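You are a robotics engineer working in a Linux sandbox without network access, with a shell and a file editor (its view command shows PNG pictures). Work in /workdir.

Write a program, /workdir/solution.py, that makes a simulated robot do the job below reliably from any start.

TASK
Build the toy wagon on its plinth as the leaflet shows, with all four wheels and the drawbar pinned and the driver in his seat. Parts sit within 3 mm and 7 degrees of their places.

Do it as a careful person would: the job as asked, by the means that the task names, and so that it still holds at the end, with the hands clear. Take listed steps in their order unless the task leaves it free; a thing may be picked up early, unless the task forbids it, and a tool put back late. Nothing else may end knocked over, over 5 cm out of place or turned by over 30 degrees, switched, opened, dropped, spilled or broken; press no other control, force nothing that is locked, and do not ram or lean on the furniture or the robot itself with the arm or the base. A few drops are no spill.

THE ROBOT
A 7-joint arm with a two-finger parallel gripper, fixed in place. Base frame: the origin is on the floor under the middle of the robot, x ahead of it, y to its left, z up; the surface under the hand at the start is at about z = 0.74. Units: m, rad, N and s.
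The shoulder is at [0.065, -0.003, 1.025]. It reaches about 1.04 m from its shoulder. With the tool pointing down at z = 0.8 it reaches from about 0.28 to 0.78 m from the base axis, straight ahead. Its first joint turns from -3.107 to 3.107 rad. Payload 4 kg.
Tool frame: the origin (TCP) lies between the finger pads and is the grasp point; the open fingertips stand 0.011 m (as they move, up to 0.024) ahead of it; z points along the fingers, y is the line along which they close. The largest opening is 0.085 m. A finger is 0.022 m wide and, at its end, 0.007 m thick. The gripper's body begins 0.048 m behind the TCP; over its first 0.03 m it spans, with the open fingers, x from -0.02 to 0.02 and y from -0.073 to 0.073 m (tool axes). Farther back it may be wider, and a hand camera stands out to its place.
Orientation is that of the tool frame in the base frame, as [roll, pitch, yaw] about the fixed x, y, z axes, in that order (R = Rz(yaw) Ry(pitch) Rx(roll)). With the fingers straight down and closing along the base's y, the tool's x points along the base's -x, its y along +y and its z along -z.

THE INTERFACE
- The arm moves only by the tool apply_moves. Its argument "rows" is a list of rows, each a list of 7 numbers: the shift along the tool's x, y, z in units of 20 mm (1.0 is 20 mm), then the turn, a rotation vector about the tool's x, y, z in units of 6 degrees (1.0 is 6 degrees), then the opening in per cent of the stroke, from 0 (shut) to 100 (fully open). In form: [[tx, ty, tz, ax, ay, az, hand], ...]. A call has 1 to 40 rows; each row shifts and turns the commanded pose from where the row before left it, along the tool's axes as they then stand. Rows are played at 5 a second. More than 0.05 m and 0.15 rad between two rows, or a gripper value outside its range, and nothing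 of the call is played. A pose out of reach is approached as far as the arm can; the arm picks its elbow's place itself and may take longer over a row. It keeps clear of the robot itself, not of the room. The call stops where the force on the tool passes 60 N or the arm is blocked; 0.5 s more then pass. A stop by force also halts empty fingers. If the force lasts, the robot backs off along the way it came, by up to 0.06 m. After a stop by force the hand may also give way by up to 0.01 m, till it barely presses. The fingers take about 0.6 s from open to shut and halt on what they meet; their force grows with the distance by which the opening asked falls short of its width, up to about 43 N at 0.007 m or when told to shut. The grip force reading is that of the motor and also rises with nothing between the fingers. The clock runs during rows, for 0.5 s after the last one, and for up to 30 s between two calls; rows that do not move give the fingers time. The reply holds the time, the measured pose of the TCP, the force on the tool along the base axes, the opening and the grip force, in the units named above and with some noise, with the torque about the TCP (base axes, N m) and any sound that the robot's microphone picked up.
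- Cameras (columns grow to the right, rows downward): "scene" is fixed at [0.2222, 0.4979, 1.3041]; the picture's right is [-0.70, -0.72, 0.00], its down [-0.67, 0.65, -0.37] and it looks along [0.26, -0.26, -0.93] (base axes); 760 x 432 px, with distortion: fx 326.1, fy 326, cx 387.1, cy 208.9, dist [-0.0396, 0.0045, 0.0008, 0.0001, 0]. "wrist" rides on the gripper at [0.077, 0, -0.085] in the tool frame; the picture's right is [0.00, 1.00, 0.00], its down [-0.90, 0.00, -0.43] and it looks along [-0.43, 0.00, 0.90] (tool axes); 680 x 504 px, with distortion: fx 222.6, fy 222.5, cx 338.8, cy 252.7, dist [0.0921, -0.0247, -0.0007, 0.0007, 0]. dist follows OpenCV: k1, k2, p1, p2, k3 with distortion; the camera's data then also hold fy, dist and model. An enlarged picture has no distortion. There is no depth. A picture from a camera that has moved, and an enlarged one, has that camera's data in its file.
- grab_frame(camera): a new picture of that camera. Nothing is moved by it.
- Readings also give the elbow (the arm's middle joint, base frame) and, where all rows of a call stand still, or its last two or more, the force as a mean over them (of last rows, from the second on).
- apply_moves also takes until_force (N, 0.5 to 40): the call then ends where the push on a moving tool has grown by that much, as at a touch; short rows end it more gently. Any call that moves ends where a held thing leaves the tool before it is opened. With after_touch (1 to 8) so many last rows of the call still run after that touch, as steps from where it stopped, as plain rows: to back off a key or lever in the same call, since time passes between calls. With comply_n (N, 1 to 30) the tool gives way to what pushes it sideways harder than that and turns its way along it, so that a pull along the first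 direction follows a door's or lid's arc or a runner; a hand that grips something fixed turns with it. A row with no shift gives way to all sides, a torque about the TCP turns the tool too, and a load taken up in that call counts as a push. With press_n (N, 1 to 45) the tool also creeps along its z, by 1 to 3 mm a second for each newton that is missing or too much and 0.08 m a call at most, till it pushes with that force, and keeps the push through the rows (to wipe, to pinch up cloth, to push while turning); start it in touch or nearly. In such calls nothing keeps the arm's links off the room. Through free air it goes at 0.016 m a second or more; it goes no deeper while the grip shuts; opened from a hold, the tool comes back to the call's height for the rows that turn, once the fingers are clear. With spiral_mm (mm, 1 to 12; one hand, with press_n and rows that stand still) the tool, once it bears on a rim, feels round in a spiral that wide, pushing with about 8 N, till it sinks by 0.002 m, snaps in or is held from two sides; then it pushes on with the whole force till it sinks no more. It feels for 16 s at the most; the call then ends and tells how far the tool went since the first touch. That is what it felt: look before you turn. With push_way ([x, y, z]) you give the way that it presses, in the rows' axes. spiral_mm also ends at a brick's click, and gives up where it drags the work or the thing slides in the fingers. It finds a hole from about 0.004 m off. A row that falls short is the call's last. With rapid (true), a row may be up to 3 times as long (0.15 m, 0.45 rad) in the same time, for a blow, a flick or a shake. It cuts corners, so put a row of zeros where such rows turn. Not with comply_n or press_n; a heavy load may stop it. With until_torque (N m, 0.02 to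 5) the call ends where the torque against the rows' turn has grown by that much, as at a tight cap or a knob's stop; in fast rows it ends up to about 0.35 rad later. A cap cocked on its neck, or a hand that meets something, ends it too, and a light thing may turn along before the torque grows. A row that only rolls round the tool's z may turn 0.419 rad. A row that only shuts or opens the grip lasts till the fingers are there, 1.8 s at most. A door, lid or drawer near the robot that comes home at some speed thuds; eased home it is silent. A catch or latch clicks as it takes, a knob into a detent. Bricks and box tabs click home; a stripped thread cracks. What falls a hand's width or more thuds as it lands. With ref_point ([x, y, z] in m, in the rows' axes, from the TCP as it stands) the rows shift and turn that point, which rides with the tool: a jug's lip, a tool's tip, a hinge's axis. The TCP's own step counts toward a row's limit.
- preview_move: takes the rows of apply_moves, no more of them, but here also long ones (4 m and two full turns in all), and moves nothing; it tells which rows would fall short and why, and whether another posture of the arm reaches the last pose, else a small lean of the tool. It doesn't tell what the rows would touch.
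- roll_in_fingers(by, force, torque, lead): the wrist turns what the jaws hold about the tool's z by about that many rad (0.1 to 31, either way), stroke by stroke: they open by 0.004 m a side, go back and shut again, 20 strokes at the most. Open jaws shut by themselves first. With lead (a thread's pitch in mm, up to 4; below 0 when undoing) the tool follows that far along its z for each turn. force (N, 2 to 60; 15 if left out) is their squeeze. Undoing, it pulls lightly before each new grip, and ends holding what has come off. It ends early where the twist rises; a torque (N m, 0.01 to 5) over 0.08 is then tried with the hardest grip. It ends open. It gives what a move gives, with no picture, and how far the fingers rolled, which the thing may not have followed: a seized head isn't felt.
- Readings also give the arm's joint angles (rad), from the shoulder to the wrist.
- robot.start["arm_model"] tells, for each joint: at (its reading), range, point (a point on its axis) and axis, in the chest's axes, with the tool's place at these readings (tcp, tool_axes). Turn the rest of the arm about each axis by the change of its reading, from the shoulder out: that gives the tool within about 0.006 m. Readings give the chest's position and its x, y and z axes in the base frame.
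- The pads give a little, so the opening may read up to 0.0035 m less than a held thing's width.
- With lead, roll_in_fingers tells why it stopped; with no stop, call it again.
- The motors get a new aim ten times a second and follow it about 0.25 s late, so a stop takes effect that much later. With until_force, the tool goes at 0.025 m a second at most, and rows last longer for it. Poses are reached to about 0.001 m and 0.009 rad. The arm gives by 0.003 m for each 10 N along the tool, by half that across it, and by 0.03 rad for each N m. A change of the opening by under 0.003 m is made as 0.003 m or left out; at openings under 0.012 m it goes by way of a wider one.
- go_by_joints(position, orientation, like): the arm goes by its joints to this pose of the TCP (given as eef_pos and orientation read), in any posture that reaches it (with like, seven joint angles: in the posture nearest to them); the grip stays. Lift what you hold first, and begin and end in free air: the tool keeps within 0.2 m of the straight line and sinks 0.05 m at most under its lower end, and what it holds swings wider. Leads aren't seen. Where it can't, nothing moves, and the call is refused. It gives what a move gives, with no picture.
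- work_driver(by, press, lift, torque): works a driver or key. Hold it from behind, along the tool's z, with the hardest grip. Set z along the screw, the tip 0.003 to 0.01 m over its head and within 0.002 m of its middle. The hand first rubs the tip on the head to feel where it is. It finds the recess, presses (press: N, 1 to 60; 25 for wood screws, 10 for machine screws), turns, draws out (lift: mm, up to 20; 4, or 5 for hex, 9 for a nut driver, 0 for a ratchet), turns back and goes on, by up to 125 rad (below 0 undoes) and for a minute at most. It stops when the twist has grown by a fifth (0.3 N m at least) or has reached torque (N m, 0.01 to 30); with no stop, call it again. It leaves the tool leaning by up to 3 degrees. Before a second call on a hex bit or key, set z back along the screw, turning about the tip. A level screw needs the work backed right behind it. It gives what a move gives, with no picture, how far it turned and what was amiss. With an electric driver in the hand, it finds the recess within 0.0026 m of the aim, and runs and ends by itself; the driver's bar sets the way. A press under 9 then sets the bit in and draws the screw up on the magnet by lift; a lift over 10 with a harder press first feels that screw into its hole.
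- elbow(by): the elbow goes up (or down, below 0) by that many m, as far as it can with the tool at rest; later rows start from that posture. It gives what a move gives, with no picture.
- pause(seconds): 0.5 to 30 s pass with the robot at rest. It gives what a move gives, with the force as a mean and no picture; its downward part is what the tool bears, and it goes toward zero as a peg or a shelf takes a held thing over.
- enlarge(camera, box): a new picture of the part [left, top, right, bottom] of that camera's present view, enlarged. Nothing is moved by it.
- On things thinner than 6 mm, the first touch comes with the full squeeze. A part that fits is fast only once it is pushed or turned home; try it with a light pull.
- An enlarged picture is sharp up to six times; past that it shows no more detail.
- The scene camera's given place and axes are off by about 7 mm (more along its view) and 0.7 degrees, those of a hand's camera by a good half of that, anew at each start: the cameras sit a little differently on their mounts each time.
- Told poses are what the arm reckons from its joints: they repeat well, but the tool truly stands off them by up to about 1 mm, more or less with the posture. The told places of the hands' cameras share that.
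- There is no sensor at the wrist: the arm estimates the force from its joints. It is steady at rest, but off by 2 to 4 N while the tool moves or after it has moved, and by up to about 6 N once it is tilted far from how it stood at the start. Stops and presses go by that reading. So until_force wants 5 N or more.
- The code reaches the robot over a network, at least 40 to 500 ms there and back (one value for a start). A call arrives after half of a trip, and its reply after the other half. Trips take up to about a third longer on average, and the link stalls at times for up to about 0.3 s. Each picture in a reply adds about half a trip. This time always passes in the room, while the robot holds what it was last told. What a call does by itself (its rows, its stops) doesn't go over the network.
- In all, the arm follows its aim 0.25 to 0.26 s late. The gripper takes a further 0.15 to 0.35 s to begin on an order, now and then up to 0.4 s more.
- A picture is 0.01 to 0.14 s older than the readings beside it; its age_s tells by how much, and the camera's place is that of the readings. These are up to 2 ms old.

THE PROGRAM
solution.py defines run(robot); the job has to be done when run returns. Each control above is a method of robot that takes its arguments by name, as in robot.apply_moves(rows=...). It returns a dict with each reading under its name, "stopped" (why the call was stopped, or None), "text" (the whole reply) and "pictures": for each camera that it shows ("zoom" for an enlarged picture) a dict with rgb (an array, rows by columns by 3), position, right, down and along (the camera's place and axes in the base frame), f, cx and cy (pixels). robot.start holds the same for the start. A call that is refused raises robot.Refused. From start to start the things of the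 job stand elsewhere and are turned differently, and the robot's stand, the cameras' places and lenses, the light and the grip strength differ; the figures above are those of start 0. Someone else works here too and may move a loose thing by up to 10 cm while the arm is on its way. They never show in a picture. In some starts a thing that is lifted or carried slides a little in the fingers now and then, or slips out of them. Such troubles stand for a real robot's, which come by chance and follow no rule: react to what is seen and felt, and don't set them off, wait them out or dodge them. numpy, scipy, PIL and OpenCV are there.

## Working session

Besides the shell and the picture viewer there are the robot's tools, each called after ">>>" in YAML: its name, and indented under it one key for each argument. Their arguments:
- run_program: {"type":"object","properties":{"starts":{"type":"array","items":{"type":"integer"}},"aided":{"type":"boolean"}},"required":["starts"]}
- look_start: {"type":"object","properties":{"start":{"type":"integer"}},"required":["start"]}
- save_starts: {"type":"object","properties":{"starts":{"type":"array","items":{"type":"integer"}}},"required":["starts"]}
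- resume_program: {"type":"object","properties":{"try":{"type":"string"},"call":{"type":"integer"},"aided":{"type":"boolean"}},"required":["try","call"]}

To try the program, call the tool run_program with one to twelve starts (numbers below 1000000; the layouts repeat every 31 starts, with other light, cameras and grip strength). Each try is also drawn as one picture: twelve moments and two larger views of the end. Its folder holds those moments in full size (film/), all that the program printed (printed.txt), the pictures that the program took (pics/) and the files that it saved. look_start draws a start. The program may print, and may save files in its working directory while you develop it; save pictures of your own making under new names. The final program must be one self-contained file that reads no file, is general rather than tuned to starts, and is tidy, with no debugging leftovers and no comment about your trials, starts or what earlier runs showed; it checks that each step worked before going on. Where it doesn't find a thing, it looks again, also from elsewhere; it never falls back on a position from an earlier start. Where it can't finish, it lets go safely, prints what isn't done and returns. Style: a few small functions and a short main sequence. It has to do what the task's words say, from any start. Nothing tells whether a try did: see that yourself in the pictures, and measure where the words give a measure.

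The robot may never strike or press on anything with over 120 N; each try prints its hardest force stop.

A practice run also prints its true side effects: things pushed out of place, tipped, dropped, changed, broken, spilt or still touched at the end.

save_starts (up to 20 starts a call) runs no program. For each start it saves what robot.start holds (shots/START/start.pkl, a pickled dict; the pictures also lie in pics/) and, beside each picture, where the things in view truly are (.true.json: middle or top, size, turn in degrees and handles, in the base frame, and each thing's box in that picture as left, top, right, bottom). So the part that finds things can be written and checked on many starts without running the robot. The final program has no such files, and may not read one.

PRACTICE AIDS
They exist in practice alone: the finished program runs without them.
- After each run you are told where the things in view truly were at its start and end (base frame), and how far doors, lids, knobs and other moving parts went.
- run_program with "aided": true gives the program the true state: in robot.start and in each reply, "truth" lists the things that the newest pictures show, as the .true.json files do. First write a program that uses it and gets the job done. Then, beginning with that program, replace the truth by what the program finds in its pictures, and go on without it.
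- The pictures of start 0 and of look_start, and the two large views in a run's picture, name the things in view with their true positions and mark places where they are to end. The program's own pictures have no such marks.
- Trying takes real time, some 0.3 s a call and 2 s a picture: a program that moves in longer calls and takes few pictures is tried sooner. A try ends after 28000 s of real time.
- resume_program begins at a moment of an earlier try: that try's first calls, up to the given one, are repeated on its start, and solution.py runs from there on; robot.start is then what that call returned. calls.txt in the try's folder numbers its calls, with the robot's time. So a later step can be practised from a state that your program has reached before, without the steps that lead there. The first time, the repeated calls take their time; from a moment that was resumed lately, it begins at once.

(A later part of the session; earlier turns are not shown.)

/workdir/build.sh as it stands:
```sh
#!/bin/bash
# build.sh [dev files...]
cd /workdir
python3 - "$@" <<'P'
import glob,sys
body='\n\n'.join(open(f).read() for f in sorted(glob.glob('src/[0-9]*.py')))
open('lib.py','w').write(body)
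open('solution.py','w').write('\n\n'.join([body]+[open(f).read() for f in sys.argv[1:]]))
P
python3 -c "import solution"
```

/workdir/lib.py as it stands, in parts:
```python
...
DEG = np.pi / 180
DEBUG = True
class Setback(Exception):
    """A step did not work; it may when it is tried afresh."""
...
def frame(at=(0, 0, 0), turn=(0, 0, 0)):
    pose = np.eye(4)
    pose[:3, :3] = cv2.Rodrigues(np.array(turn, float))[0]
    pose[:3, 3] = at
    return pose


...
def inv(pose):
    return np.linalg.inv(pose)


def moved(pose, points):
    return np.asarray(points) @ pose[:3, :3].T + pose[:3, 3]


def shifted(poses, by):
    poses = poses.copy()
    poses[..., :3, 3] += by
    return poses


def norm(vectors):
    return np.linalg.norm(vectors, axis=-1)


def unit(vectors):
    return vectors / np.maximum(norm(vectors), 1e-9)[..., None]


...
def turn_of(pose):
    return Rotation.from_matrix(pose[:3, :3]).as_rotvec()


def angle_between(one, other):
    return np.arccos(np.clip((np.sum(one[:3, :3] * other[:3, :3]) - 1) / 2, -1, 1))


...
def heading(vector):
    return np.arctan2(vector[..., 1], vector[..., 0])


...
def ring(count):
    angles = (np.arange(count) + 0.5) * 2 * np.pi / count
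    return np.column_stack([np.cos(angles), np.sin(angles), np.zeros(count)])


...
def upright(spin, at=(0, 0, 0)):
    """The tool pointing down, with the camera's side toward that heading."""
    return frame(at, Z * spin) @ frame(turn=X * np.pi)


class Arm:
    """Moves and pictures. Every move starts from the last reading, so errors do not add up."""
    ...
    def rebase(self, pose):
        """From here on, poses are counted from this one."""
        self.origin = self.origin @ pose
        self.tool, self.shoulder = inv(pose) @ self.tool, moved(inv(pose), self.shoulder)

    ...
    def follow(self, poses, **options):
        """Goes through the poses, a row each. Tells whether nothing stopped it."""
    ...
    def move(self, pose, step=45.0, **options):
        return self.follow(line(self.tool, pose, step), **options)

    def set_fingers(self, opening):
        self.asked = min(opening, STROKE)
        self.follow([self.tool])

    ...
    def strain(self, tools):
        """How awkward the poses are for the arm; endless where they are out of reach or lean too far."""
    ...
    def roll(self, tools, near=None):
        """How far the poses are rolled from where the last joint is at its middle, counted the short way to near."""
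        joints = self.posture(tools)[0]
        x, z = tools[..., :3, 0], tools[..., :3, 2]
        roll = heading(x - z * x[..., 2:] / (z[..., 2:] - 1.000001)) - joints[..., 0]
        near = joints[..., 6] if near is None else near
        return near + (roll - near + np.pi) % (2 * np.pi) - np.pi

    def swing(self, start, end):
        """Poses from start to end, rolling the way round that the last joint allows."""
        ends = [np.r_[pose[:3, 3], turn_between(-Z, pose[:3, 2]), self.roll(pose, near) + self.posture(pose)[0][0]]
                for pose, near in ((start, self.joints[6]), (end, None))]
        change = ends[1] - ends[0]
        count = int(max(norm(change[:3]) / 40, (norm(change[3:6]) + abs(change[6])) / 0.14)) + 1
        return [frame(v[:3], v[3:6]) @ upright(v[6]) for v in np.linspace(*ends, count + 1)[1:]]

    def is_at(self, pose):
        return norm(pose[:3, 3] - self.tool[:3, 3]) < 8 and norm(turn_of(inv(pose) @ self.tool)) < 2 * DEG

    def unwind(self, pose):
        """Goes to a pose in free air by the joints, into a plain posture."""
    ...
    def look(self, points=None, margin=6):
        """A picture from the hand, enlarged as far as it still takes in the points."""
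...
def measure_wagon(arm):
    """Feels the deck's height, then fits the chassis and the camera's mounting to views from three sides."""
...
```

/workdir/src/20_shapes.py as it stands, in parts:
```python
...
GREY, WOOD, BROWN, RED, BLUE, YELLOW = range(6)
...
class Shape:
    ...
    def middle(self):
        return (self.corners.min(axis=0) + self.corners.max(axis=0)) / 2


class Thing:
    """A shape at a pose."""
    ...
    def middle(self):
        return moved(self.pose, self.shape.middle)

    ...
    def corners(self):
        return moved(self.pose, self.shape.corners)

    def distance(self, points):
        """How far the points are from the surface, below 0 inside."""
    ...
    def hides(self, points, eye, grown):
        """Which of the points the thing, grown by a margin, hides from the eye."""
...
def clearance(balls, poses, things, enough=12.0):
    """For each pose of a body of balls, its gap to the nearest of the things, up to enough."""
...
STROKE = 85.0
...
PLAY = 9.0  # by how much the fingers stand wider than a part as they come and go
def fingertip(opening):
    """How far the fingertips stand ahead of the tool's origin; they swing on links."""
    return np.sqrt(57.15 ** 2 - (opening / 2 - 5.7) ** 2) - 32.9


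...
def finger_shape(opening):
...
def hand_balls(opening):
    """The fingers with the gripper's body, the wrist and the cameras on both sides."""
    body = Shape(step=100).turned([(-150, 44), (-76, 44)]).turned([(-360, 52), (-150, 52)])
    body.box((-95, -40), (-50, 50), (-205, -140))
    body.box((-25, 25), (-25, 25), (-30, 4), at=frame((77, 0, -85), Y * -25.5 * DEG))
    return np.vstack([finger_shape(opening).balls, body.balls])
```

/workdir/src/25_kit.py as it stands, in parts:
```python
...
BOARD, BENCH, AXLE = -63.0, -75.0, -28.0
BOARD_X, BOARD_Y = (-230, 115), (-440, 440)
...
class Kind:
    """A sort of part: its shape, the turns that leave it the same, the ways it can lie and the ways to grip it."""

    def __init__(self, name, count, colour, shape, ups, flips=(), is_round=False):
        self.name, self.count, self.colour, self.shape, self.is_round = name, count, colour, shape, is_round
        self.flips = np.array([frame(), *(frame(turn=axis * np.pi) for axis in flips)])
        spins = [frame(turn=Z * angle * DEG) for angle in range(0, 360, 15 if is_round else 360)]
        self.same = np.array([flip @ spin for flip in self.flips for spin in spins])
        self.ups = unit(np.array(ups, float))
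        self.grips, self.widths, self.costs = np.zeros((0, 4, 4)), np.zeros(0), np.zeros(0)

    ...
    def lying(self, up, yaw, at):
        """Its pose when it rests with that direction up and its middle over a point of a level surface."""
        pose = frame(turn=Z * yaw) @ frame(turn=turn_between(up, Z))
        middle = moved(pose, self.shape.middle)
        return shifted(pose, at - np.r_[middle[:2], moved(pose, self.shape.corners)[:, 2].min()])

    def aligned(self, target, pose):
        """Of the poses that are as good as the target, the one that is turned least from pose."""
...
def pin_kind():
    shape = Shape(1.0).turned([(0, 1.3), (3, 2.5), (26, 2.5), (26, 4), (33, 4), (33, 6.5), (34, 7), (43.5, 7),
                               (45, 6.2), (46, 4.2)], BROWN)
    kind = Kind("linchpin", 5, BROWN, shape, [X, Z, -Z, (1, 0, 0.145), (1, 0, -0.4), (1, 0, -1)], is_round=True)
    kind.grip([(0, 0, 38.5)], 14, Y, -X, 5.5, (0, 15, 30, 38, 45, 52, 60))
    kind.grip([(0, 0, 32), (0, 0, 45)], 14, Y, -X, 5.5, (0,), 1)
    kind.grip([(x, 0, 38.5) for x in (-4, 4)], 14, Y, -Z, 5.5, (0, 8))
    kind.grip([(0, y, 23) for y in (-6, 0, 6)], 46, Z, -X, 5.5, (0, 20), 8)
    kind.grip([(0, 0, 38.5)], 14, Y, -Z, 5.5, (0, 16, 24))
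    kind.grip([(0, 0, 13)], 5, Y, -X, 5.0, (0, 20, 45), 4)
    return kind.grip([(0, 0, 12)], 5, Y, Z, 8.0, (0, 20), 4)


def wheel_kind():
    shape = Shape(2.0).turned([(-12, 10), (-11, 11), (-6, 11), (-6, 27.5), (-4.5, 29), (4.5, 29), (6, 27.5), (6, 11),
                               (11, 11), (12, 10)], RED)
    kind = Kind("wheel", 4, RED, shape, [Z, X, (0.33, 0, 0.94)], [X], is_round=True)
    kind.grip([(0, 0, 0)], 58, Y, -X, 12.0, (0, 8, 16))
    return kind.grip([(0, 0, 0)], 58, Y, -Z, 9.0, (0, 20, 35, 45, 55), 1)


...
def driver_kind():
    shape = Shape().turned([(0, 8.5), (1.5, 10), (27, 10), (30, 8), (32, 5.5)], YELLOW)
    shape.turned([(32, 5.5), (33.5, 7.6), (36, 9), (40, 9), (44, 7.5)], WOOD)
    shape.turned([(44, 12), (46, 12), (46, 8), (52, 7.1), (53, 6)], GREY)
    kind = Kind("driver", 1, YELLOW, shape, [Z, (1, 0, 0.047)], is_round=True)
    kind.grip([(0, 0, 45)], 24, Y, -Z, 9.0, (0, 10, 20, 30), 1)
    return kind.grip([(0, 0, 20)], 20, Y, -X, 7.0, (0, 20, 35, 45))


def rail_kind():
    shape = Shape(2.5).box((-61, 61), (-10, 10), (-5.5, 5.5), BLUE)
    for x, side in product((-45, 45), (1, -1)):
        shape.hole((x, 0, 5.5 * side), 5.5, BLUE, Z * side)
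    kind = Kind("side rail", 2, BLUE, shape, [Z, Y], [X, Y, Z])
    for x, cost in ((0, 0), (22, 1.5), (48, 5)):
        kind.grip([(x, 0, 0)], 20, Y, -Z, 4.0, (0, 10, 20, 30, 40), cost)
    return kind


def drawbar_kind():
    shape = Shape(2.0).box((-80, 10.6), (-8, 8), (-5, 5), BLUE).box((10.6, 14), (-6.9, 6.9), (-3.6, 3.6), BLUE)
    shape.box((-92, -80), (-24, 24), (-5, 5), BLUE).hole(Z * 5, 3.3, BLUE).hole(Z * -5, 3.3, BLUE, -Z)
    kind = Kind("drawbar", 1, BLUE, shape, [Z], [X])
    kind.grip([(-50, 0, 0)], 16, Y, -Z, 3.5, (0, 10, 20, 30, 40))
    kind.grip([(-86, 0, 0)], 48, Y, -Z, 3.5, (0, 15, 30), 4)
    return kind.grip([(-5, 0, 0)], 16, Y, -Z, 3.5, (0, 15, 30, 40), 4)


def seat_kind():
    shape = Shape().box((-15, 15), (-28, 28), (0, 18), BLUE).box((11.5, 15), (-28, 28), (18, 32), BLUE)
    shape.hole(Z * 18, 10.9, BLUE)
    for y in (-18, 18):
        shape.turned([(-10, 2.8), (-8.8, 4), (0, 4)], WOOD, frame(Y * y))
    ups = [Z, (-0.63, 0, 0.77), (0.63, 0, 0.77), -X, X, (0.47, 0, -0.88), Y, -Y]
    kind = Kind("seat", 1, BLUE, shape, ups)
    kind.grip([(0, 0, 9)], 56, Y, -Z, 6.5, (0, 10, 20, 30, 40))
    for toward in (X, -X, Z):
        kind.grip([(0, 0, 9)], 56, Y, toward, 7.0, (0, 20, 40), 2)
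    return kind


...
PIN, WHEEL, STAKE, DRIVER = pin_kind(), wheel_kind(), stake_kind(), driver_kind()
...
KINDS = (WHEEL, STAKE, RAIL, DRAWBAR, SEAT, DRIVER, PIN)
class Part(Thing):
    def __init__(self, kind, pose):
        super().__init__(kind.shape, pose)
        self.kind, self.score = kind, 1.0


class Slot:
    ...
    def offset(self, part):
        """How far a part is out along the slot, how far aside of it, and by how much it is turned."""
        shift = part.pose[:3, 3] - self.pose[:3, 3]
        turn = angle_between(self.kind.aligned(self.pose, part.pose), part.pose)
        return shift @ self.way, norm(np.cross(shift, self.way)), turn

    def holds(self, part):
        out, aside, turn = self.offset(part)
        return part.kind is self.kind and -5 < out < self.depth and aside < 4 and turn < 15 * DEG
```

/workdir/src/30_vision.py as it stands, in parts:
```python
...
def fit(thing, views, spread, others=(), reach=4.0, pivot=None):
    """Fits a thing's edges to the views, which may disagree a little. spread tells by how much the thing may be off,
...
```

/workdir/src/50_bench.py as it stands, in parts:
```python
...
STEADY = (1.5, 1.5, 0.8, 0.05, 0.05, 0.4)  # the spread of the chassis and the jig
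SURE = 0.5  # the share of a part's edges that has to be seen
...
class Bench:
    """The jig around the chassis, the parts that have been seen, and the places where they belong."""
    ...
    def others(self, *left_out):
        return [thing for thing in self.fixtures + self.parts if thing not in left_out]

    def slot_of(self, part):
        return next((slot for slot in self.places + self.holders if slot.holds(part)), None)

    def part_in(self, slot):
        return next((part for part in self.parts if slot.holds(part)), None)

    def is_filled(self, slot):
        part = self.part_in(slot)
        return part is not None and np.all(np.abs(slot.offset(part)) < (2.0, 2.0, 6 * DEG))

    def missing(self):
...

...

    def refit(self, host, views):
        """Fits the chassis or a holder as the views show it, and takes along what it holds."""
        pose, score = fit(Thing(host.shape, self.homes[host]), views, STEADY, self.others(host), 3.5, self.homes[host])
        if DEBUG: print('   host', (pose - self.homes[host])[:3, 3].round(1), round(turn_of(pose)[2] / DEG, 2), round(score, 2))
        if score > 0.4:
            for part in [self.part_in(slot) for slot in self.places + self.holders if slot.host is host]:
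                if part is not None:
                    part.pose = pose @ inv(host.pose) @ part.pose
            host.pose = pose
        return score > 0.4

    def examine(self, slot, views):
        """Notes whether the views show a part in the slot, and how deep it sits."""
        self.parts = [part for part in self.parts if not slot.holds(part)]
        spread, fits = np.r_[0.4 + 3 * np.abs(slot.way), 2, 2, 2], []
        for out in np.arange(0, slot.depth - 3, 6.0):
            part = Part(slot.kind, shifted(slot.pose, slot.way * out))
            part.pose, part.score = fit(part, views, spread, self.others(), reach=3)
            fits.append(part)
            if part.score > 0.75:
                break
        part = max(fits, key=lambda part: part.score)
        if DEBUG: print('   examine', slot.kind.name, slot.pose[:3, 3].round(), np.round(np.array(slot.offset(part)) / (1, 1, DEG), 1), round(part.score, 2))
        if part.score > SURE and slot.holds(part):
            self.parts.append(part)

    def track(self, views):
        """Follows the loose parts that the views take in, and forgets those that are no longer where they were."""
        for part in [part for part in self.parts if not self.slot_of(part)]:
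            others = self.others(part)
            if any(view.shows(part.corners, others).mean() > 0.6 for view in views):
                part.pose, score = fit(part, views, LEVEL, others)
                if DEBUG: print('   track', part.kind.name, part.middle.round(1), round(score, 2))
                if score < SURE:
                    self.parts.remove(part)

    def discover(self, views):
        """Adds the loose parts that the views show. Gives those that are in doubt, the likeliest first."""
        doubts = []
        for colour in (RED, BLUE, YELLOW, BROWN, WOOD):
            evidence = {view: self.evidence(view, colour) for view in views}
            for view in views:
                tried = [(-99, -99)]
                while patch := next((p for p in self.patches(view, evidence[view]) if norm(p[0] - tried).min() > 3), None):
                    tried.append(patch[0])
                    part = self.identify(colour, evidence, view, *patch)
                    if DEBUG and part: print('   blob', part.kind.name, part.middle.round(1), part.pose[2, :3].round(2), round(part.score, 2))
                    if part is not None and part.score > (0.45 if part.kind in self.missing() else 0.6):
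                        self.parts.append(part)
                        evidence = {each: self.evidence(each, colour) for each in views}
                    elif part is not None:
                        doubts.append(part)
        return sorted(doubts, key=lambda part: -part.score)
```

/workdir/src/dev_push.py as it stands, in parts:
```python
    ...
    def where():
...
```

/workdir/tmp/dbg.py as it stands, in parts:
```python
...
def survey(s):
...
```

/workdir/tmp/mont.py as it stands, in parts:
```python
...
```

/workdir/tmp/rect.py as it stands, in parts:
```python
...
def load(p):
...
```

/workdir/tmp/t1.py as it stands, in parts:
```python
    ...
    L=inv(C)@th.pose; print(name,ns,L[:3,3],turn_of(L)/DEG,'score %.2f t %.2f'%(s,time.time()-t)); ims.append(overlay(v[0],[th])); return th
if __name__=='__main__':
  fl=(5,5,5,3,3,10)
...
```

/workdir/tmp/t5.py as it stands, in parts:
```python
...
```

```bash
cd /workdir && python3 - <<'E'
p='src/50_bench.py'; s=open(p).read()
s=s.replace("        if score > 0.4:\n            for part in [self.part_in","        if score > SURE:\n            for part in [self.part_in").replace("return score > 0.4","return score > SURE")
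s=s.replace('''    def examine(self, slot, views):
        """Notes whether the views show a part in the slot, and how deep it sits."""
        self.parts = [part for part in self.parts if not slot.holds(part)]
        spread, fits = np.r_[0.4 + 3 * np.abs(slot.way), 2, 2, 2], []
''','''    def examine(self, slot, views):
        """Notes whether the views show a part in the slot, and how deep it sits."""
        along, across = (3, 0.4) if self.refit(slot.host, views) else (0.7, 1.5)
        self.parts = [part for part in self.parts if not slot.holds(part)]
        spread, fits = np.r_[np.where(slot.way, along, across), 2, 2, 2], []
''')
s=s.replace('''        for colour in (RED, BLUE, YELLOW, BROWN, WOOD):
            evidence''','''        for colour in (RED, BLUE, YELLOW, BROWN) + (WOOD,) * (STAKE in self.missing()):
            evidence''')
s=s.replace('''        return sorted(doubts, key=lambda part: -part.score)''','''        return sorted((part for part in doubts if part.score > 0.05), key=lambda part: -part.score)''')
open(p,'w').write(s)
E
cat > src/60_plan.py <<'E'
# ---------------------------------------------------------------- choosing grips

TRANSFER = 9.0  # what it costs to take a part up once more, against the costs of awkward poses and narrow gaps


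class Station:
    """A pose where a part is taken or left, with the tool's pose and its cost for every grip and symmetric turn."""

    def __init__(self, arm, kind, pose, out, slot=None, part=None, cost=0.0):
        if kind.is_round:
            level = pose[2, :3] if abs(pose[2, 2]) < 0.97 else pose[0, :3]
            pose = pose @ frame(turn=Z * heading(level))
        self.kind, self.pose, self.out, self.slot, self.part, self.is_checked = kind, pose, out, slot, part, False
        self.tools = pose @ kind.same[:, None] @ kind.grips
        self.costs = cost + np.maximum(arm.strain(self.tools), arm.strain(shifted(self.tools, out + 40 * Z)))

    def check(self, bench, mover):
        """Adds the cost of coming near things. Loose parts that are in the way at a slot can be cleared first."""
        things = bench.others(self.part or mover)
        loose = [thing for thing in things if self.slot and not self.part and bench.is_loose(thing)]
        things = [thing for thing in things if thing not in loose]
        for width, shift in product(np.unique(self.kind.widths), (0 * Z, self.out, self.out + 20 * Z)):
            chosen = (self.kind.widths == width) & np.isfinite(self.costs)
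            balls, tools = hand_balls(width + PLAY), shifted(self.tools[chosen], shift)
            gaps = clearance(balls, tools, things, 5)
            gaps[clearance(balls, tools, bench.floors[1:], 1) < 0.4] = 0
            crowded = clearance(balls, tools, loose, 3) < 3
            self.costs[chosen] += np.where(gaps > 0.5, (5 - gaps) ** 2 / 5 + TRANSFER * crowded, np.inf)
        self.is_checked = True

    def grip_costs(self):
        return self.costs.min(axis=0) + (not self.is_checked)

    def tool(self, grip):
        return self.tools[self.costs[:, grip].argmin(), grip]


def way_out(bench, part):
    """The shortest slide after which a loose part can be lifted, or None if it is boxed in."""
    things = bench.others(part)
    least = min(2, clearance(part.shape.balls, part.pose, things)[0] - 0.5)
    for slide in [0 * X] + [length * way for length in range(10, 80, 10) for way in ring(12)]:
        path = [slide * share + 2 * Z for share in (0.25, 0.5, 0.75)] + [slide + rise * Z for rise in range(2, 80, 6)]
        if clearance(part.shape.balls, [shifted(part.pose, step) for step in path], things, 3).min() >= least:
            return slide + 2 * Z
    return None


def free_spots(bench, mover, count=3):
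    """Points of the board, off the wagon's sides and front, with most room around them."""
    points = np.array([(x, y, BOARD + 5) for x in range(-180, 70, 10) for y in range(-390, 400, 10) if abs(y) > 80])
    room = np.min([thing.distance(points) for thing in bench.others(mover)], axis=0)
    room = np.minimum(room, norm(np.maximum(np.abs(points[:, :2]) - (100, 135), 0)))
    room = np.minimum(room, np.minimum(points[:, 0] - BOARD_X[0], BOARD_X[1] - points[:, 0]) + 10)
    room -= np.abs(points[:, 1]) / 25
    for _ in range(count):
        best = points[room.argmax()]
        room[norm(points - best) < 150] = -np.inf
        yield best - 5 * Z


def source(arm, bench, part, cost=0.0):
    slot = bench.slot_of(part)
    out = slot.way * (slot.depth + 4 - slot.offset(part)[0]) if slot else way_out(bench, part)
    return Station(arm, part.kind, part.pose, 2 * Z if out is None else out, slot, part, cost + 30 * (out is None))


def goal(arm, slot):
    return Station(arm, slot.kind, shifted(slot.pose, slot.way * slot.drop), slot.way * (slot.depth + 4), slot)


def spots(arm, bench, part, ups):
    """Stations on the free board, where the part stays clear of everything and of the edges."""
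    for spot, up, yaw in product(free_spots(bench, part), ups, range(0, 360, 30)):
        laid = Part(part.kind, part.kind.lying(up, yaw * DEG, spot))
        if (yaw == 0 or up[0] or not part.kind.is_round) and bench.floors[1].distance(laid.corners * (1, 1, 0) + (BOARD - 30) * Z).max() < 0:
            gap = clearance(laid.shape.balls, laid.pose, bench.others(part), 20)[0]
            if gap > 6 and not any(blocks(laid, slot) for slot in bench.places if not bench.is_filled(slot)):
                yield Station(arm, part.kind, laid.pose, 2 * Z, cost=(20 - gap) / 4)


def blocks(part, slot):
    """Whether a loose part lies in the way of what goes into the slot."""
    if norm(part.middle - slot.pose[:3, 3]) > 220:
        return False
    path = [shifted(slot.pose, slot.way * out) for out in np.linspace(0, slot.depth + 12, 8)]
    return clearance(slot.kind.shape.balls, path, [part], 4).min() < 4


def next_transfer(bench, sources, stops, goals):
    """The first transfer of the cheapest way from a source to a goal: where from, by which grip and where to.
    Each stop pairs a station where the part can be left with that where it is taken up again."""
    mover = sources[0].part if len(sources) == 1 else None
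    extra = sources[0].kind.costs + TRANSFER
    puts, takes = goals + [stop[0] for stop in stops], [stop[1] for stop in stops] + sources
    while True:
        put_costs, take_costs = (np.array([station.grip_costs() for station in group]) for group in (puts, takes))
        remaining = np.full(len(takes), np.inf)
        for _ in range(5):
            onward = put_costs + np.r_[np.zeros(len(goals)), remaining[:len(stops)]][:, None]
            totals = take_costs + extra + onward.min(axis=0)
            remaining = totals.min(axis=1)
        take, route = len(stops) + remaining[len(stops):].argmin(), []
        if not np.isfinite(remaining[take]):
            return None
        while take >= 0 and len(route) < 5:
            grip = totals[take].argmin()
            put = onward[:, grip].argmin()
            route.append((takes[take], grip, puts[put]))
            take = put - len(goals)
        unchecked = {station for transfer in route for station in transfer[::2] if not station.is_checked}
        if not unchecked:
            if DEBUG: print('  route', round(remaining[len(stops):].min(), 1), [(a.pose[:3, 3].round().tolist(), int(g), b.pose[:3, 3].round().tolist()) for a, g, b in route])
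            return route[0]
        for station in unchecked:
            station.check(bench, mover)


def plan_for(arm, bench, parts, slot):
    """The next transfer that brings one of the parts nearer to the slot, or None."""
    sources = [source(arm, bench, part, norm(part.middle - slot.pose[:3, 3]) / 100) for part in parts]
    stops = [(station, station) for station in spots(arm, bench, parts[0], slot.kind.ups[:slot.kind.steady])]
    stops += [(goal(arm, holder), Station(arm, slot.kind, holder.pose, holder.way * holder.depth, holder))
              for holder in bench.holders if holder.kind is slot.kind and not bench.part_in(holder)]
    return next_transfer(bench, sources, stops, [goal(arm, slot)])


def plan_aside(arm, bench, part):
    """The transfer that takes a part out of the way, or None."""
    goals = list(spots(arm, bench, part, part.kind.ups[:part.kind.steady]))
    goals += [goal(arm, holder) for holder in bench.holders if holder.kind is part.kind and not bench.part_in(holder)]
    return next_transfer(bench, [source(arm, bench, part)], [], goals) if goals else None
E
python3 - <<'E'
p='/workdir/src/25_kit.py'; s=open(p).read()
s=s.replace('''    def __init__(self, name, count, colour, shape, ups, flips=(), is_round=False):''','''    def __init__(self, name, count, colour, shape, ups, odd_ups=(), flips=(), is_round=False):''')
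s=s.replace('''        self.ups = unit(np.array(ups, float))''','''        self.ups, self.steady = unit(np.array([*ups, *odd_ups], float)), len(ups)''')
s=s.replace('[X, Z, -Z, (1, 0, 0.145), (1, 0, -0.4), (1, 0, -1)], is_round','[X], [Z, -Z, (1, 0, 0.145), (1, 0, -0.4), (1, 0, -1)], is_round')
s=s.replace('[Z, X, (0.33, 0, 0.94)], [X], is_round','[Z], [X, (0.33, 0, 0.94)], [X], is_round')
s=s.replace('shape, [Z, (1, 0, 0.047)], is_round','shape, [Z, (1, 0, 0.047)], is_round')
s=s.replace('[Z, Y], [X, Y, Z])','[Z], [Y], [X, Y, Z])').replace('shape, [Z], [X])','shape, [Z], flips=[X])')
s=s.replace('''    ups = [Z, (-0.63, 0, 0.77), (0.63, 0, 0.77), -X, X, (0.47, 0, -0.88), Y, -Y]
    kind = Kind("seat", 1, BLUE, shape, ups)''','''    kind = Kind("seat", 1, BLUE, shape, [-X], [Z, (-0.63, 0, 0.77), (0.63, 0, 0.77), X, (0.47, 0, -0.88), Y, -Y])''')
open(p,'w').write(s)
p='/workdir/src/50_bench.py'; s=open(p).read()
s=s.replace('''    def part_in(self, slot):''','''    def is_loose(self, thing):
        return thing in self.parts and not self.slot_of(thing)

    def part_in(self, slot):''')
s=s.replace("for part in [part for part in self.parts if not self.slot_of(part)]:","for part in list(filter(self.is_loose, self.parts)):")
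open(p,'w').write(s)
p='/workdir/src/25_kit.py'; s=open(p).read()
s=s.replace('''        out, aside, turn = self.offset(part)
        return part.kind is self.kind and -5 < out''','''        if part.kind is not self.kind or norm(part.pose[:3, 3] - self.pose[:3, 3]) > self.depth + 4:
            return False
        out, aside, turn = self.offset(part)
        return -5 < out''')
open(p,'w').write(s)
E
./build.sh
cat > tmp/t8.py <<'E'
import sys,os; sys.path.insert(0,'tmp')
from dbg import *
class R: pass
def world(s):
    d,V,T=survey(s); f=f'tmp/w{s}.pkl'; b=Bench(); lib.DEBUG=False
    if not os.path.exists(f):
        [b.examine(sl,V) for sl in b.holders]; b.discover(V); pickle.dump([(KINDS.index(p.kind),p.pose) for p in b.parts],open(f,'wb'))
    b.parts=[Part(KINDS[k],p) for k,p in pickle.load(open(f,'rb'))]
    r=R(); r.start=d['start']; arm=Arm(r); arm.rebase(d['W']); lib.DEBUG=True
    return arm,b
if __name__=='__main__':
  for s in map(int,sys.argv[1:]):
    arm,b=world(s); print('start',s,arm.shoulder)
    for slot in b.places:
      for k in range(8):
        if b.is_filled(slot): break
        t=time.time()
        bl=[p for p in b.parts if b.is_loose(p) and p.kind is not slot.kind and blocks(p,slot)]
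        parts=[p for p in b.parts if p.kind is slot.kind and b.slot_of(p) not in b.places]
        if not parts: break
        tr=plan_aside(arm,b,bl[0]) if bl else plan_for(arm,b,parts,slot)
        if tr is None: print('NO PLAN',slot.kind.name,bl and bl[0].kind.name,[p.middle for p in bl or parts]); break
        a,g,e=tr
        print(slot.kind.name,'ASIDE '+a.kind.name if bl else '','out',a.out.round(),'tool z',a.tool(g)[:3,2],e.tool(g)[:3,2],'cam',e.tool(g)[:3,0],'t %.1f'%(time.time()-t))
        a.part.pose=e.slot.pose if e.slot else e.pose
E
python3 tmp/t8.py 0
```

```text
start 0 [-613.9    49.63  209.63]
  route 10.6 [([40.0, 195.0, -34.0], 2, [62.0, 60.0, -28.0])]
wheel  out [ 0.  0. 17.] tool z [ 0.    0.14 -0.99] [-0.   -0.14 -0.99] cam [ 0.    0.99 -0.14] t 0.1
  route 10.9 [([40.0, -194.0, -35.0], 3, [62.0, -60.0, -28.0])]
wheel  out [ 0.  0. 17.] tool z [ 0.   -0.14 -0.99] [ 0.26  0.14 -0.96] cam [-0.04  0.99  0.13] t 0.1
  route 10.5 [([-51.0, 196.0, -32.0], 2, [-62.0, 60.0, -28.0])]
wheel  out [ 0.  0. 15.] tool z [ 0.   -0.14 -0.99] [-0.   -0.14 -0.99] cam [ 0.    0.99 -0.14] t 0.1
  route 10.5 [([-51.0, -195.0, -33.0], 3, [-62.0, -60.0, -28.0])]
wheel  out [ 0.  0. 16.] tool z [ 0.    0.14 -0.99] [-0.    0.14 -0.99] cam [0.   0.99 0.14] t 0.1
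  route 27.7 [([-3.0, -259.0, -56.0], 6, [62.0, 78.0, -48.0])]
linchpin  out [0. 0. 2.] tool z [ 0.37 -0.49 -0.79] [ 0.2  -0.76 -0.62] cam [ 0.16 -0.59  0.79] t 0.5
  route 30.4 [([-65.0, -308.0, -56.0], 12, [-170.0, 123.0, -56.0]), ([-170.0, 123.0, -56.0], 5, [62.0, -78.0, -48.0])]
linchpin  out [0. 0. 2.] tool z [ 0.  0. -1.] [-0. -0. -1.] cam [-0. -1.  0.] t 0.5
  route 21.9 [([-170.0, 123.0, -56.0], 5, [62.0, -78.0, -48.0])]
linchpin  out [0. 0. 2.] tool z [ 0.    0.71 -0.71] [ 0.18  0.68 -0.71] cam [-0.18 -0.68 -0.71] t 0.4
  route 25.1 [([80.0, 122.0, -56.0], 12, [-170.0, 123.0, -56.0]), ([-170.0, 123.0, -56.0], 6, [-62.0, 78.0, -48.0])]
linchpin  out [0. 0. 2.] tool z [-0.  0. -1.] [-0. -0. -1.] cam [-0. -1.  0.] t 0.5
  route 14.7 [([-170.0, 123.0, -56.0], 6, [-62.0, 78.0, -48.0])]
linchpin  out [0. 0. 2.] tool z [ 0.    0.62 -0.79] [-0.   -0.79 -0.62] cam [-0.   -0.62  0.79] t 0.4
  route 29.9 [([-23.0, 233.0, -56.0], 74, [-170.0, 123.0, -56.0]), ([-170.0, 123.0, -56.0], 6, [-62.0, -78.0, -48.0])]
linchpin  out [0. 0. 2.] tool z [-0.  0. -1.] [-0. -0. -1.] cam [-0. -1.  0.] t 0.4
  route 15.7 [([-170.0, 123.0, -56.0], 6, [-62.0, -78.0, -48.0])]
linchpin  out [0. 0. 2.] tool z [ 0.    0.62 -0.79] [ 0.    0.79 -0.62] cam [0.   0.62 0.79] t 0.4
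  route 9.3 [([-163.0, -6.0, -53.0], 11, [-161.0, -152.0, -49.0])]
drawbar ASIDE seat out [0. 0. 2.] tool z [ 0.14 -0.09 -0.99] [-0.17 -0.   -0.98] cam [ 0.98  0.   -0.17] t 0.2
  route 12.7 [([-165.0, 322.0, -58.0], 9, [-88.0, 0.0, -22.0])]
drawbar  out [0. 0. 2.] tool z [ 0. -0. -1.] [ 0.  0. -1.] cam [1. 0. 0.] t 0.2
  route 43.9 [([41.0, 407.0, -56.0], 48, [-170.0, 113.0, -56.0]), ([-170.0, 113.0, -56.0], 6, [-130.0, -304.0, -52.0]), ([-130.0, -304.0, -60.0], 32, [-88.0, 0.0, -26.0])]
linchpin  out [0. 0. 2.] tool z [ 0.17  0.05 -0.98] [-0.09 -0.   -1.  ] cam [ 1.   -0.   -0.09] t 0.4
  route 23.9 [([-170.0, 113.0, -56.0], 6, [-130.0, -264.0, -52.0]), ([-130.0, -264.0, -60.0], 32, [-88.0, 0.0, -26.0])]
linchpin  out [0. 0. 2.] tool z [ 0.    0.62 -0.79] [-0.56 -0.56 -0.62] cam [-0.44 -0.44  0.79] t 0.4
  route 11.7 [([-130.0, -264.0, -60.0], 32, [-88.0, 0.0, -26.0])]
linchpin  out [ 0.  0. 30.] tool z [ 0. -0. -1.] [ 0.  0. -1.] cam [-0.71 -0.71  0.  ] t 0.3
  route 12.0 [([5.0, 300.0, -59.0], 5, [82.0, 28.0, -11.0])]
stake  out [ 0.  0. 16.] tool z [ 0.17 -0.   -0.99] [ 0.17  0.   -0.98] cam [0.98 0.   0.17] t 0.3
  route 12.7 [([-40.0, 300.0, -58.0], 5, [82.0, -28.0, -11.0])]
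stake  out [ 0.  0. 15.] tool z [-0.15  0.09 -0.99] [ 0.17  0.   -0.98] cam [0.98 0.   0.17] t 0.3
  route 12.2 [([-40.0, 345.0, -59.0], 6, [-8.0, 28.0, -11.0])]
stake  out [ 0.  0. 15.] tool z [ 0.    0.01 -1.  ] [ 0.  0. -1.] cam [-0.71 -0.71  0.  ] t 0.3
  route 13.0 [([5.0, 345.0, -59.0], 4, [-8.0, -28.0, -11.0])]
stake  out [ 0.  0. 16.] tool z [ 0.13 -0.12 -0.98] [ 0.12  0.12 -0.98] cam [-0.7  -0.7  -0.17] t 0.3
  route 12.1 [([-221.0, -114.0, -57.0], 8, [37.0, 28.0, 50.0])]
side rail  out [0. 0. 2.] tool z [-0.  0. -1.] [ 0.  0. -1.] cam [ 1. -0.  0.] t 0.2
  route 15.7 [([-127.0, -117.0, -58.0], 29, [37.0, -28.0, 50.0])]
side rail  out [0. 0. 2.] tool z [-0.15  0.08 -0.98] [ 0.17 -0.   -0.98] cam [-0.98  0.   -0.17] t 0.2
  route 10.9 [([-161.0, -152.0, -52.0], 9, [-52.0, 0.0, 0.0])]
seat  out [ 0.  0. 14.] tool z [ 0. -0. -1.] [ 0.  0. -1.] cam [1. 0. 0.] t 0.2
  route 15.2 [([44.0, -404.0, -66.0], 3, [-52.0, 0.0, 8.0])]
driver  out [0. 0. 2.] tool z [ 0.29 -0.17 -0.94] [ 0.34  0.   -0.94] cam [0.94 0.   0.34] t 0.3
```

```bash
cd /workdir
python3 - <<'E'
p='/workdir/src/20_shapes.py'; s=open(p).read()
s=s.replace("return np.vstack([finger_shape(opening).balls, body.balls])","return np.vstack([finger_shape(opening).balls, body.balls + (0, 0, 0, 5)])")
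open(p,'w').write(s)
E
cat > src/70_work.py <<'E'
# ---------------------------------------------------------------- handling

TOUCH = 8.0  # N
HOVER = 7.0  # how far before a slot a part is looked at


class Builder:
    """Finds, takes and puts in parts."""

    def __init__(self, arm):
        self.arm, self.bench = arm, Bench()
        self.held, self.grasp, self.width = None, None, None

    def in_hand(self):
        self.held.pose = self.arm.tool @ self.grasp
        return self.held

    def balls(self):
        """What moves with the tool."""
        if self.held is None:
            return np.vstack([hand_balls(round(self.arm.opening)), finger_shape(round(self.arm.asked)).balls])
        own = self.held.shape.balls
        return np.vstack([hand_balls(self.width), np.c_[moved(self.grasp, own[:, :3]), own[:, 3]]])

    def crossing(self, end):
        """The lowest way from above the tool to above a pose that clears everything."""
        arm, things = self.arm, self.bench.others() + self.bench.floors
        for rise in (0, 12, 25, 40, 60, 80, 105, 135, 170, 210):
            height = max(arm.tool[2, 3], end[2, 3]) + rise
            first, last = (shifted(pose, Z * (height - pose[2, 3])) for pose in (arm.tool, end))
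            path = [first, *arm.swing(first, last)]
            dense = [pose for leg in zip(path, path[1:]) for pose in line(*leg, step=12, turn=0.05)]
            if clearance(self.balls(), dense, things).min() >= 11:
                break
        return path

    def travel(self, end, careful=0.0):
        """Goes up, across and down to a pose; the last part of the way down is felt."""
        arm, above = self.arm, shifted(end, careful * Z)
        for attempt in range(3):
            path = self.crossing(above)
            if attempt == 2:
                arm.move(path[0])
                arm.unwind(path[-1])
                path = path[-1:]
            arm.follow(line(arm.tool, path[0]) + path + path[-1:] + line(path[-1], above, 30) + [above])
            self.check_grip()
            if arm.is_at(above):
                break
        else:
            raise Setback("the arm does not get where it should")
        if careful and not arm.move(end, 5, until_force=1.5 * TOUCH):
            arm.move(above)
            raise Setback("something is in the way")

    def check_grip(self):
        if self.held is not None and self.arm.opening < 2.5:
            name, self.held = self.held.kind.name, None
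            raise Setback(f"the {name} has slipped out of the fingers")

    def survey(self, wide=False):
        """Looks over the whole jig, or the bench around it, then closely at what is in doubt."""
        arm, bench, views = self.arm, self.bench, []
        arm.asked = STROKE
        for y in np.array([315, 105, -105, -315]) * np.copysign(1 + wide / 5, arm.tool[1, 3]):
            self.travel(upright(0, (-150 + 50 * wide, y, 215 + 40 * wide)) @ frame(turn=Y * 15 * DEG))
            views.append(arm.look(np.array(list(product((-265, 215 + 180 * wide), (y - 200, y + 200), [BOARD])))))
        bench.parts = [part for part in bench.parts if bench.slot_of(part)]
        for slot in bench.holders:
            bench.examine(slot, views)
        looked = [(0, 0, 999)]
        for doubt in bench.discover(views):
            if any(kind.colour == doubt.kind.colour for kind in bench.missing()) and len(looked) < 6:
                if norm(doubt.middle - looked).min() > 35:
                    looked.append(doubt.middle)
                    self.inspect(doubt)

    def stereo(self, thing):
        """Two close views of a thing, from where least of it is hidden."""
        arm, others, options = self.arm, self.bench.others(thing), []
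        outward = unit(np.cross(thing.middle - arm.shoulder, Z))
        near = [other for other in others if other.distance([thing.middle]) < 90]
        points = thing.corners[thing.corners[:, 2] >= thing.middle[2]]
        arm.asked = STROKE
        for spin, lean, distance in product(range(0, 360, 30), (0, 18, 36), (105, 150)):
            aimed = frame(thing.middle, outward * lean * DEG) @ upright(spin * DEG)
            pair = np.array([aimed @ frame((-30, side, -distance)) for side in (-60, 60)])
            cost = arm.strain(pair).sum() + abs(arm.roll(aimed) - arm.joints[6]) + distance / 40
            for eye in (pair @ arm.mount)[:, :3, 3]:
                cost += 25 * np.mean(np.any([other.hides(points, eye, -0.5) for other in near], axis=0))
            options.append((cost + 12 - clearance(self.balls(), pair, others).min(), pair))
        views = []
        for pose in sorted(min(options, key=lambda option: option[0])[1], key=lambda p: norm((p - arm.tool)[:3, 3])):
            self.travel(pose)
            views.append(arm.look(np.vstack([thing.corners, thing.middle + ring(8) * 62]), 12))
        return views

    def inspect(self, part):
        """Looks closely at where a loose part is thought to be. Gives the part of its kind that lies there, if any."""
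        bench, views = self.bench, self.stereo(part)
        bench.parts = [other for other in bench.parts if other is not part]
        bench.track(views)
        known = list(bench.parts)
        bench.discover(views)
        for new in bench.parts:
            new.is_close |= new not in known and norm(new.middle - part.middle) < 25

    def verify(self, slot):
        """Looks at a slot from here and, if no part shows seated in it, from two better places."""
        expected = self.bench.part_in(slot) or Part(slot.kind, slot.pose)
        self.bench.examine(slot, [self.arm.look(np.vstack([expected.corners, expected.middle + ring(8) * 45]))])
        if not self.bench.is_filled(slot):
            self.bench.parts += [expected] * (self.bench.part_in(slot) is None)
            self.bench.examine(slot, self.stereo(self.bench.part_in(slot)))

    def sight_source(self, station, tool):
        """From just before the grip, sees that the part is still there. Gives the tool's pose, set right."""
        bench, part, before = self.bench, station.part, station.part.pose
        views = [self.arm.look(np.vstack([part.corners, tool[:3, 3] + ring(8) * 50]))]
        bench.track(views)
        if station.slot:
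            bench.examine(station.slot, views)
            part = bench.part_in(station.slot)
        count = len(bench.parts)
        bench.discover(views)
        if part not in bench.parts or len(bench.parts) > count:
            raise Setback(f"things have moved at the {station.kind.name}")
        return part, part.kind.aligned(part.pose, before) @ inv(before) @ tool

    def take(self, station, grip):
        arm, width, tool = self.arm, station.kind.widths[grip], station.tool(grip)
        arm.asked = max(width + PLAY, 45)
        self.travel(tool @ frame(Z * -55))
        part, tool = self.sight_source(station, tool)
        arm.set_fingers(width + PLAY)
        path = line(arm.tool, tool @ frame(Z * -45), 5) + line(tool @ frame(Z * -45), tool @ frame(Z * -8), 5)
        if not (arm.follow(path, until_force=TOUCH) and arm.move(tool, 1.5, until_force=TOUCH)):
            if DEBUG: print('   touched', (inv(tool) @ arm.tool)[:3, 3].round(1), arm.force)
            if norm((arm.tool - tool)[:3, 3]) > 3:
                arm.move(arm.tool @ frame(Z * -40))
                raise Setback(f"the fingers meet something on their way to the {part.kind.name}")
            arm.move(shifted(arm.tool, Z))
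        arm.set_fingers(0)
        if DEBUG: print('   shut', round(arm.opening, 1), 'of', width, (inv(tool) @ arm.tool)[:3, 3].round(1), arm.force.round(1))
        if not -4.5 < arm.opening - width < 2:
            arm.set_fingers(width + PLAY)
            arm.move(arm.tool @ frame(Z * -40))
            raise Setback(f"the fingers have missed the {part.kind.name}")
        self.bench.parts.remove(part)
        self.held, self.width = part, width
        self.grasp = frame(moved(inv(arm.tool), tool[:3, 3]) * (1, 0, 1)) @ inv(tool) @ part.pose
        free = shifted(arm.tool, station.out)
        if not arm.follow(line(arm.tool, free, 5) + line(free, shifted(free, 10 * Z), 5), until_force=25):
            self.check_grip()
            raise Setback(f"the {part.kind.name} does not come free")

    def sight_held(self, slot=None):
        """Measures how the part sits in the fingers and, in the same picture, where the slot is."""
        arm, bench, part = self.arm, self.bench, self.in_hand()
        views = [arm.look(np.vstack([part.corners, (slot.pose[:3, 3] if slot else part.middle) + ring(8) * 42]))]
        pads, fits = arm.tool @ frame(Z * (fingertip(self.width) - 6)), []
        for turn, along, aside in product((0, 14, -14, 30, -30, 50, -50), (0, 7, -7), (0, 7, -7)):
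            guess = Thing(part.shape, pads @ frame((aside, 0, along), Y * turn * DEG) @ inv(pads) @ part.pose)
            fits.append(fit(guess, views, (1.5, 0.5, 1.5, 1.5, 6, 1.5), bench.others(), 4, pads))
            if fits[-1][1] > (0.6 if len(fits) == 1 else 0.75):
                break
        pose, score = max(fits, key=lambda entry: entry[1])
        if DEBUG: d = inv(pads) @ pose @ inv(part.pose) @ pads; print('   in hand', d[:3, 3].round(1), (turn_of(d) / DEG).round(1), round(score, 2), len(fits))
        if score < SURE:
            raise Setback(f"the {part.kind.name} does not show well in the fingers")
        self.grasp = inv(arm.tool) @ pose
        if slot:
            bench.refit(slot.host, views, self.in_hand())

    def aim(self, slot, out):
        """The tool's pose that has the part in line with the slot, so far out of its seat."""
        return shifted(slot.kind.aligned(slot.pose, self.in_hand().pose), slot.way * out) @ inv(self.grasp)

    def line_up(self, slot):
        """Brings the part before the slot's mouth, looking again after every large correction."""
        for _ in range(4):
            self.sight_held(slot)
            seated, hover = self.aim(slot, slot.drop), self.aim(slot, slot.depth + HOVER)
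            if clearance(hand_balls(self.width), seated, self.bench.others() + self.bench.floors[1:])[0] < -2:
                raise Setback(f"the {slot.kind.name} has slid too far in the fingers")
            if norm((hover - self.arm.tool)[:3, 3]) < 3 and angle_between(hover, self.arm.tool) < 3 * DEG:
                break
            self.arm.move(hover, 5, until_force=1.5 * TOUCH)
        for gap in (4.5, 2):
            self.arm.move(self.aim(slot, slot.depth + gap), 1.5, until_force=TOUCH)

    def push_in(self, slot, force):
        """Pushes along the slot until the part sits or is held up. Gives how far it is still short."""
        self.arm.move(self.aim(slot, slot.drop or -0.8), 1.5, until_force=force)
        self.check_grip()
        if DEBUG: print('   pushed', np.round(np.array(slot.offset(self.in_hand())) / (1, 1, DEG), 1), 'of', slot.depth, self.arm.force.round(1))
        return slot.offset(self.in_hand())[0] - slot.drop

    def put_in(self, slot, tool):
        self.travel(shifted(tool, slot.way * (slot.depth + HOVER - slot.drop)), careful=20)
        for attempt in range(4):
            self.line_up(slot)
            short = self.push_in(slot, TOUCH)
            if 1.5 < short < slot.depth - slot.drop - 4:
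                short = self.push_in(slot, 2 * TOUCH)
            if short < 1.5:
                return
            self.arm.move(self.aim(slot, slot.depth + HOVER), 5, until_force=25)
        raise Setback(f"the {slot.kind.name} does not go in")

    def lay_down(self, tool):
        self.travel(shifted(tool, 12 * Z), careful=15)
        self.arm.move(shifted(tool, -0.5 * Z), 1.2, until_force=0.8 * TOUCH)

    def let_go(self):
        arm, part = self.arm, self.in_hand()
        self.held, part.is_close = None, False
        self.bench.parts.append(part)
        arm.set_fingers(self.width + PLAY)
        arm.move(arm.tool @ frame(Z * -20), 5, until_force=20)
        arm.asked = max(self.width + PLAY, 45)
        arm.move(arm.tool @ frame(Z * -35), 12)

    def transfer(self, start, grip, end):
        """Takes a part from one station to another. A grip that fails is less likely to be chosen again."""
        try:
            self.take(start, grip)
            if end.slot:
                self.put_in(end.slot, end.tool(grip))
            else:
                self.lay_down(end.tool(grip))
        except Setback:
            start.kind.costs[grip] += 1.5
            raise
        self.let_go()
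        if end.slot:
            self.verify(end.slot)

    def set_down(self):
        """Lowers what the hand holds onto a free spot, however it hangs, and lets go."""
        turned = shifted(self.arm.tool, -self.arm.tool[:3, 3])
        balls = self.balls()
        foot = (moved(turned, balls[:, :3])[:, 2] - balls[:, 3]).min()
        spot = next(free_spots(self.bench, None)) - np.r_[moved(turned @ self.grasp, self.held.shape.middle)[:2], foot]
        self.travel(shifted(turned, spot + 35 * Z))
        self.arm.move(shifted(turned, spot - 3 * Z), 2, until_force=0.8 * TOUCH)
        self.let_go()

    def advance(self, slot):
        """Does the next thing that filling the slot takes: clearing its way, looking closely or moving a part."""
        arm, bench = self.arm, self.bench
        spares = [part for part in bench.parts if part.kind is slot.kind and bench.slot_of(part) not in bench.places]
        in_the_way = [part for part in bench.parts if bench.is_loose(part) and blocks(part, slot)]
        spares = [part for part in bench.parts if slot.holds(part)] or [p for p in in_the_way if p in spares] or spares
        in_the_way = [part for part in in_the_way if part not in spares]
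        plan = plan_aside(arm, bench, in_the_way[0]) if in_the_way else plan_for(arm, bench, spares, slot)
        if plan and plan[2].slot:
            start, grip, end = plan
            hand = hand_balls(start.kind.widths[grip] + PLAY), [end.tool(grip), shifted(end.tool(grip), end.out)]
            for part in filter(bench.is_loose, bench.others(start.part)):
                if clearance(*hand, [part], 3).min() < 3:
                    plan = plan_aside(arm, bench, part)
        if plan is None:
            raise Setback(f"no grip is found that brings a {slot.kind.name} to its place")
        if bench.is_loose(plan[0].part) and not plan[0].part.is_close:
            self.inspect(plan[0].part)
        else:
            self.transfer(*plan)


def run(robot):
    arm = Arm(robot)
    measure_wagon(arm)
    builder = Builder(arm)
    bench, setbacks, stale = builder.bench, 0, True
    for _ in range(90):
        try:
            if builder.held:
                builder.set_down()
            if stale or bench.missing() or len(bench.parts) > len(bench.places):
                builder.survey()
            stale = False
            slot = next((slot for slot in bench.places if not bench.is_filled(slot)), None)
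            if slot is None:
                break
            if DEBUG: print('STEP', bench.places.index(slot), slot.kind.name)
            builder.advance(slot)
        except Setback as setback:
            print("Setback:", setback)
            setbacks, stale = setbacks + 1, True
            if setbacks > 5:
                break
    print("not done:", [slot.kind.name for slot in bench.places if not bench.is_filled(slot)])
E
python3 - <<'E'
p='/workdir/src/50_bench.py'; s=open(p).read()
s=s.replace('''    def refit(self, host, views):''','''    def refit(self, host, views, *held):''')
s=s.replace('''        pose, score = fit(Thing(host.shape, self.homes[host]), views, STEADY, self.others(host), 3.5, self.homes[host])''','''        home = self.homes[host]
        pose, score = fit(Thing(host.shape, home), views, STEADY, [*self.others(host), *held], 3.5, home)''')
open(p,'w').write(s)
p='/workdir/src/25_kit.py'; s=open(p).read()
s=s.replace("self.kind, self.score = kind, 1.0","self.kind, self.score, self.is_close = kind, 1.0, False")
open(p,'w').write(s)
E
cat > src/dev_log.py <<'E'
import pickle, time, builtins, traceback
_run = run
def run(robot):
    S = dict(n=0, b=None, last=None); log = open('log.txt', 'w'); states = []; t0 = time.time(); brief = []
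    def pr(*a):
        line = ' '.join(str(x) for x in a)
        log.write(f"{S['n']:4d} {line}\n"); log.flush()
        if not line.startswith((' ', 'STEP')): brief.append(f"{S['n']}:{line}")
    globals()['print'] = pr
    np.set_printoptions(suppress=True, precision=2, linewidth=200)
    class Spy:
        def __getattr__(self, k):
            f = getattr(robot, k)
            if k in ('start', 'Refused'): return f
            def call(**kw):
                r = f(**kw); S['n'] += 1; S['last'] = r
                if r.get('stopped'): pr('      stopped:', str(r['stopped'])[:110])
                if k == 'enlarge' and S['b']:
                    b = S['b']; a = b.arm
                    states.append(dict(n=S['n'], origin=a.origin, mount=a.mount, err=a.mount_error, white=a.white, opening=a.opening, joints=a.joints,
                        parts=[(KINDS.index(p.kind), p.pose) for p in b.bench.parts], fix=[f.pose for f in b.bench.fixtures],
                        held=b.held and (KINDS.index(b.held.kind), b.grasp, b.width), truth=r.get('truth'), pos=np.array(r['pictures']['zoom']['position'])))
                return r
            return call
    init = Builder.__init__
    def spy_init(self, *a):
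        init(self, *a); S['b'] = self
    Builder.__init__ = spy_init
    try:
        _run(Spy())
    except Exception:
        pr('CRASH', traceback.format_exc()[-700:])
    start = {k: v for k, v in robot.start.items()}
    pickle.dump(dict(states=states, start=start), open('states.pkl', 'wb'))
    builtins.print(' | '.join(brief)[-1500:], f'| {len(states)} pics {time.time()-t0:.0f}s cpu {time.process_time():.0f}s')
E
./build.sh src/dev_log.py
```

```text
(no output)
```

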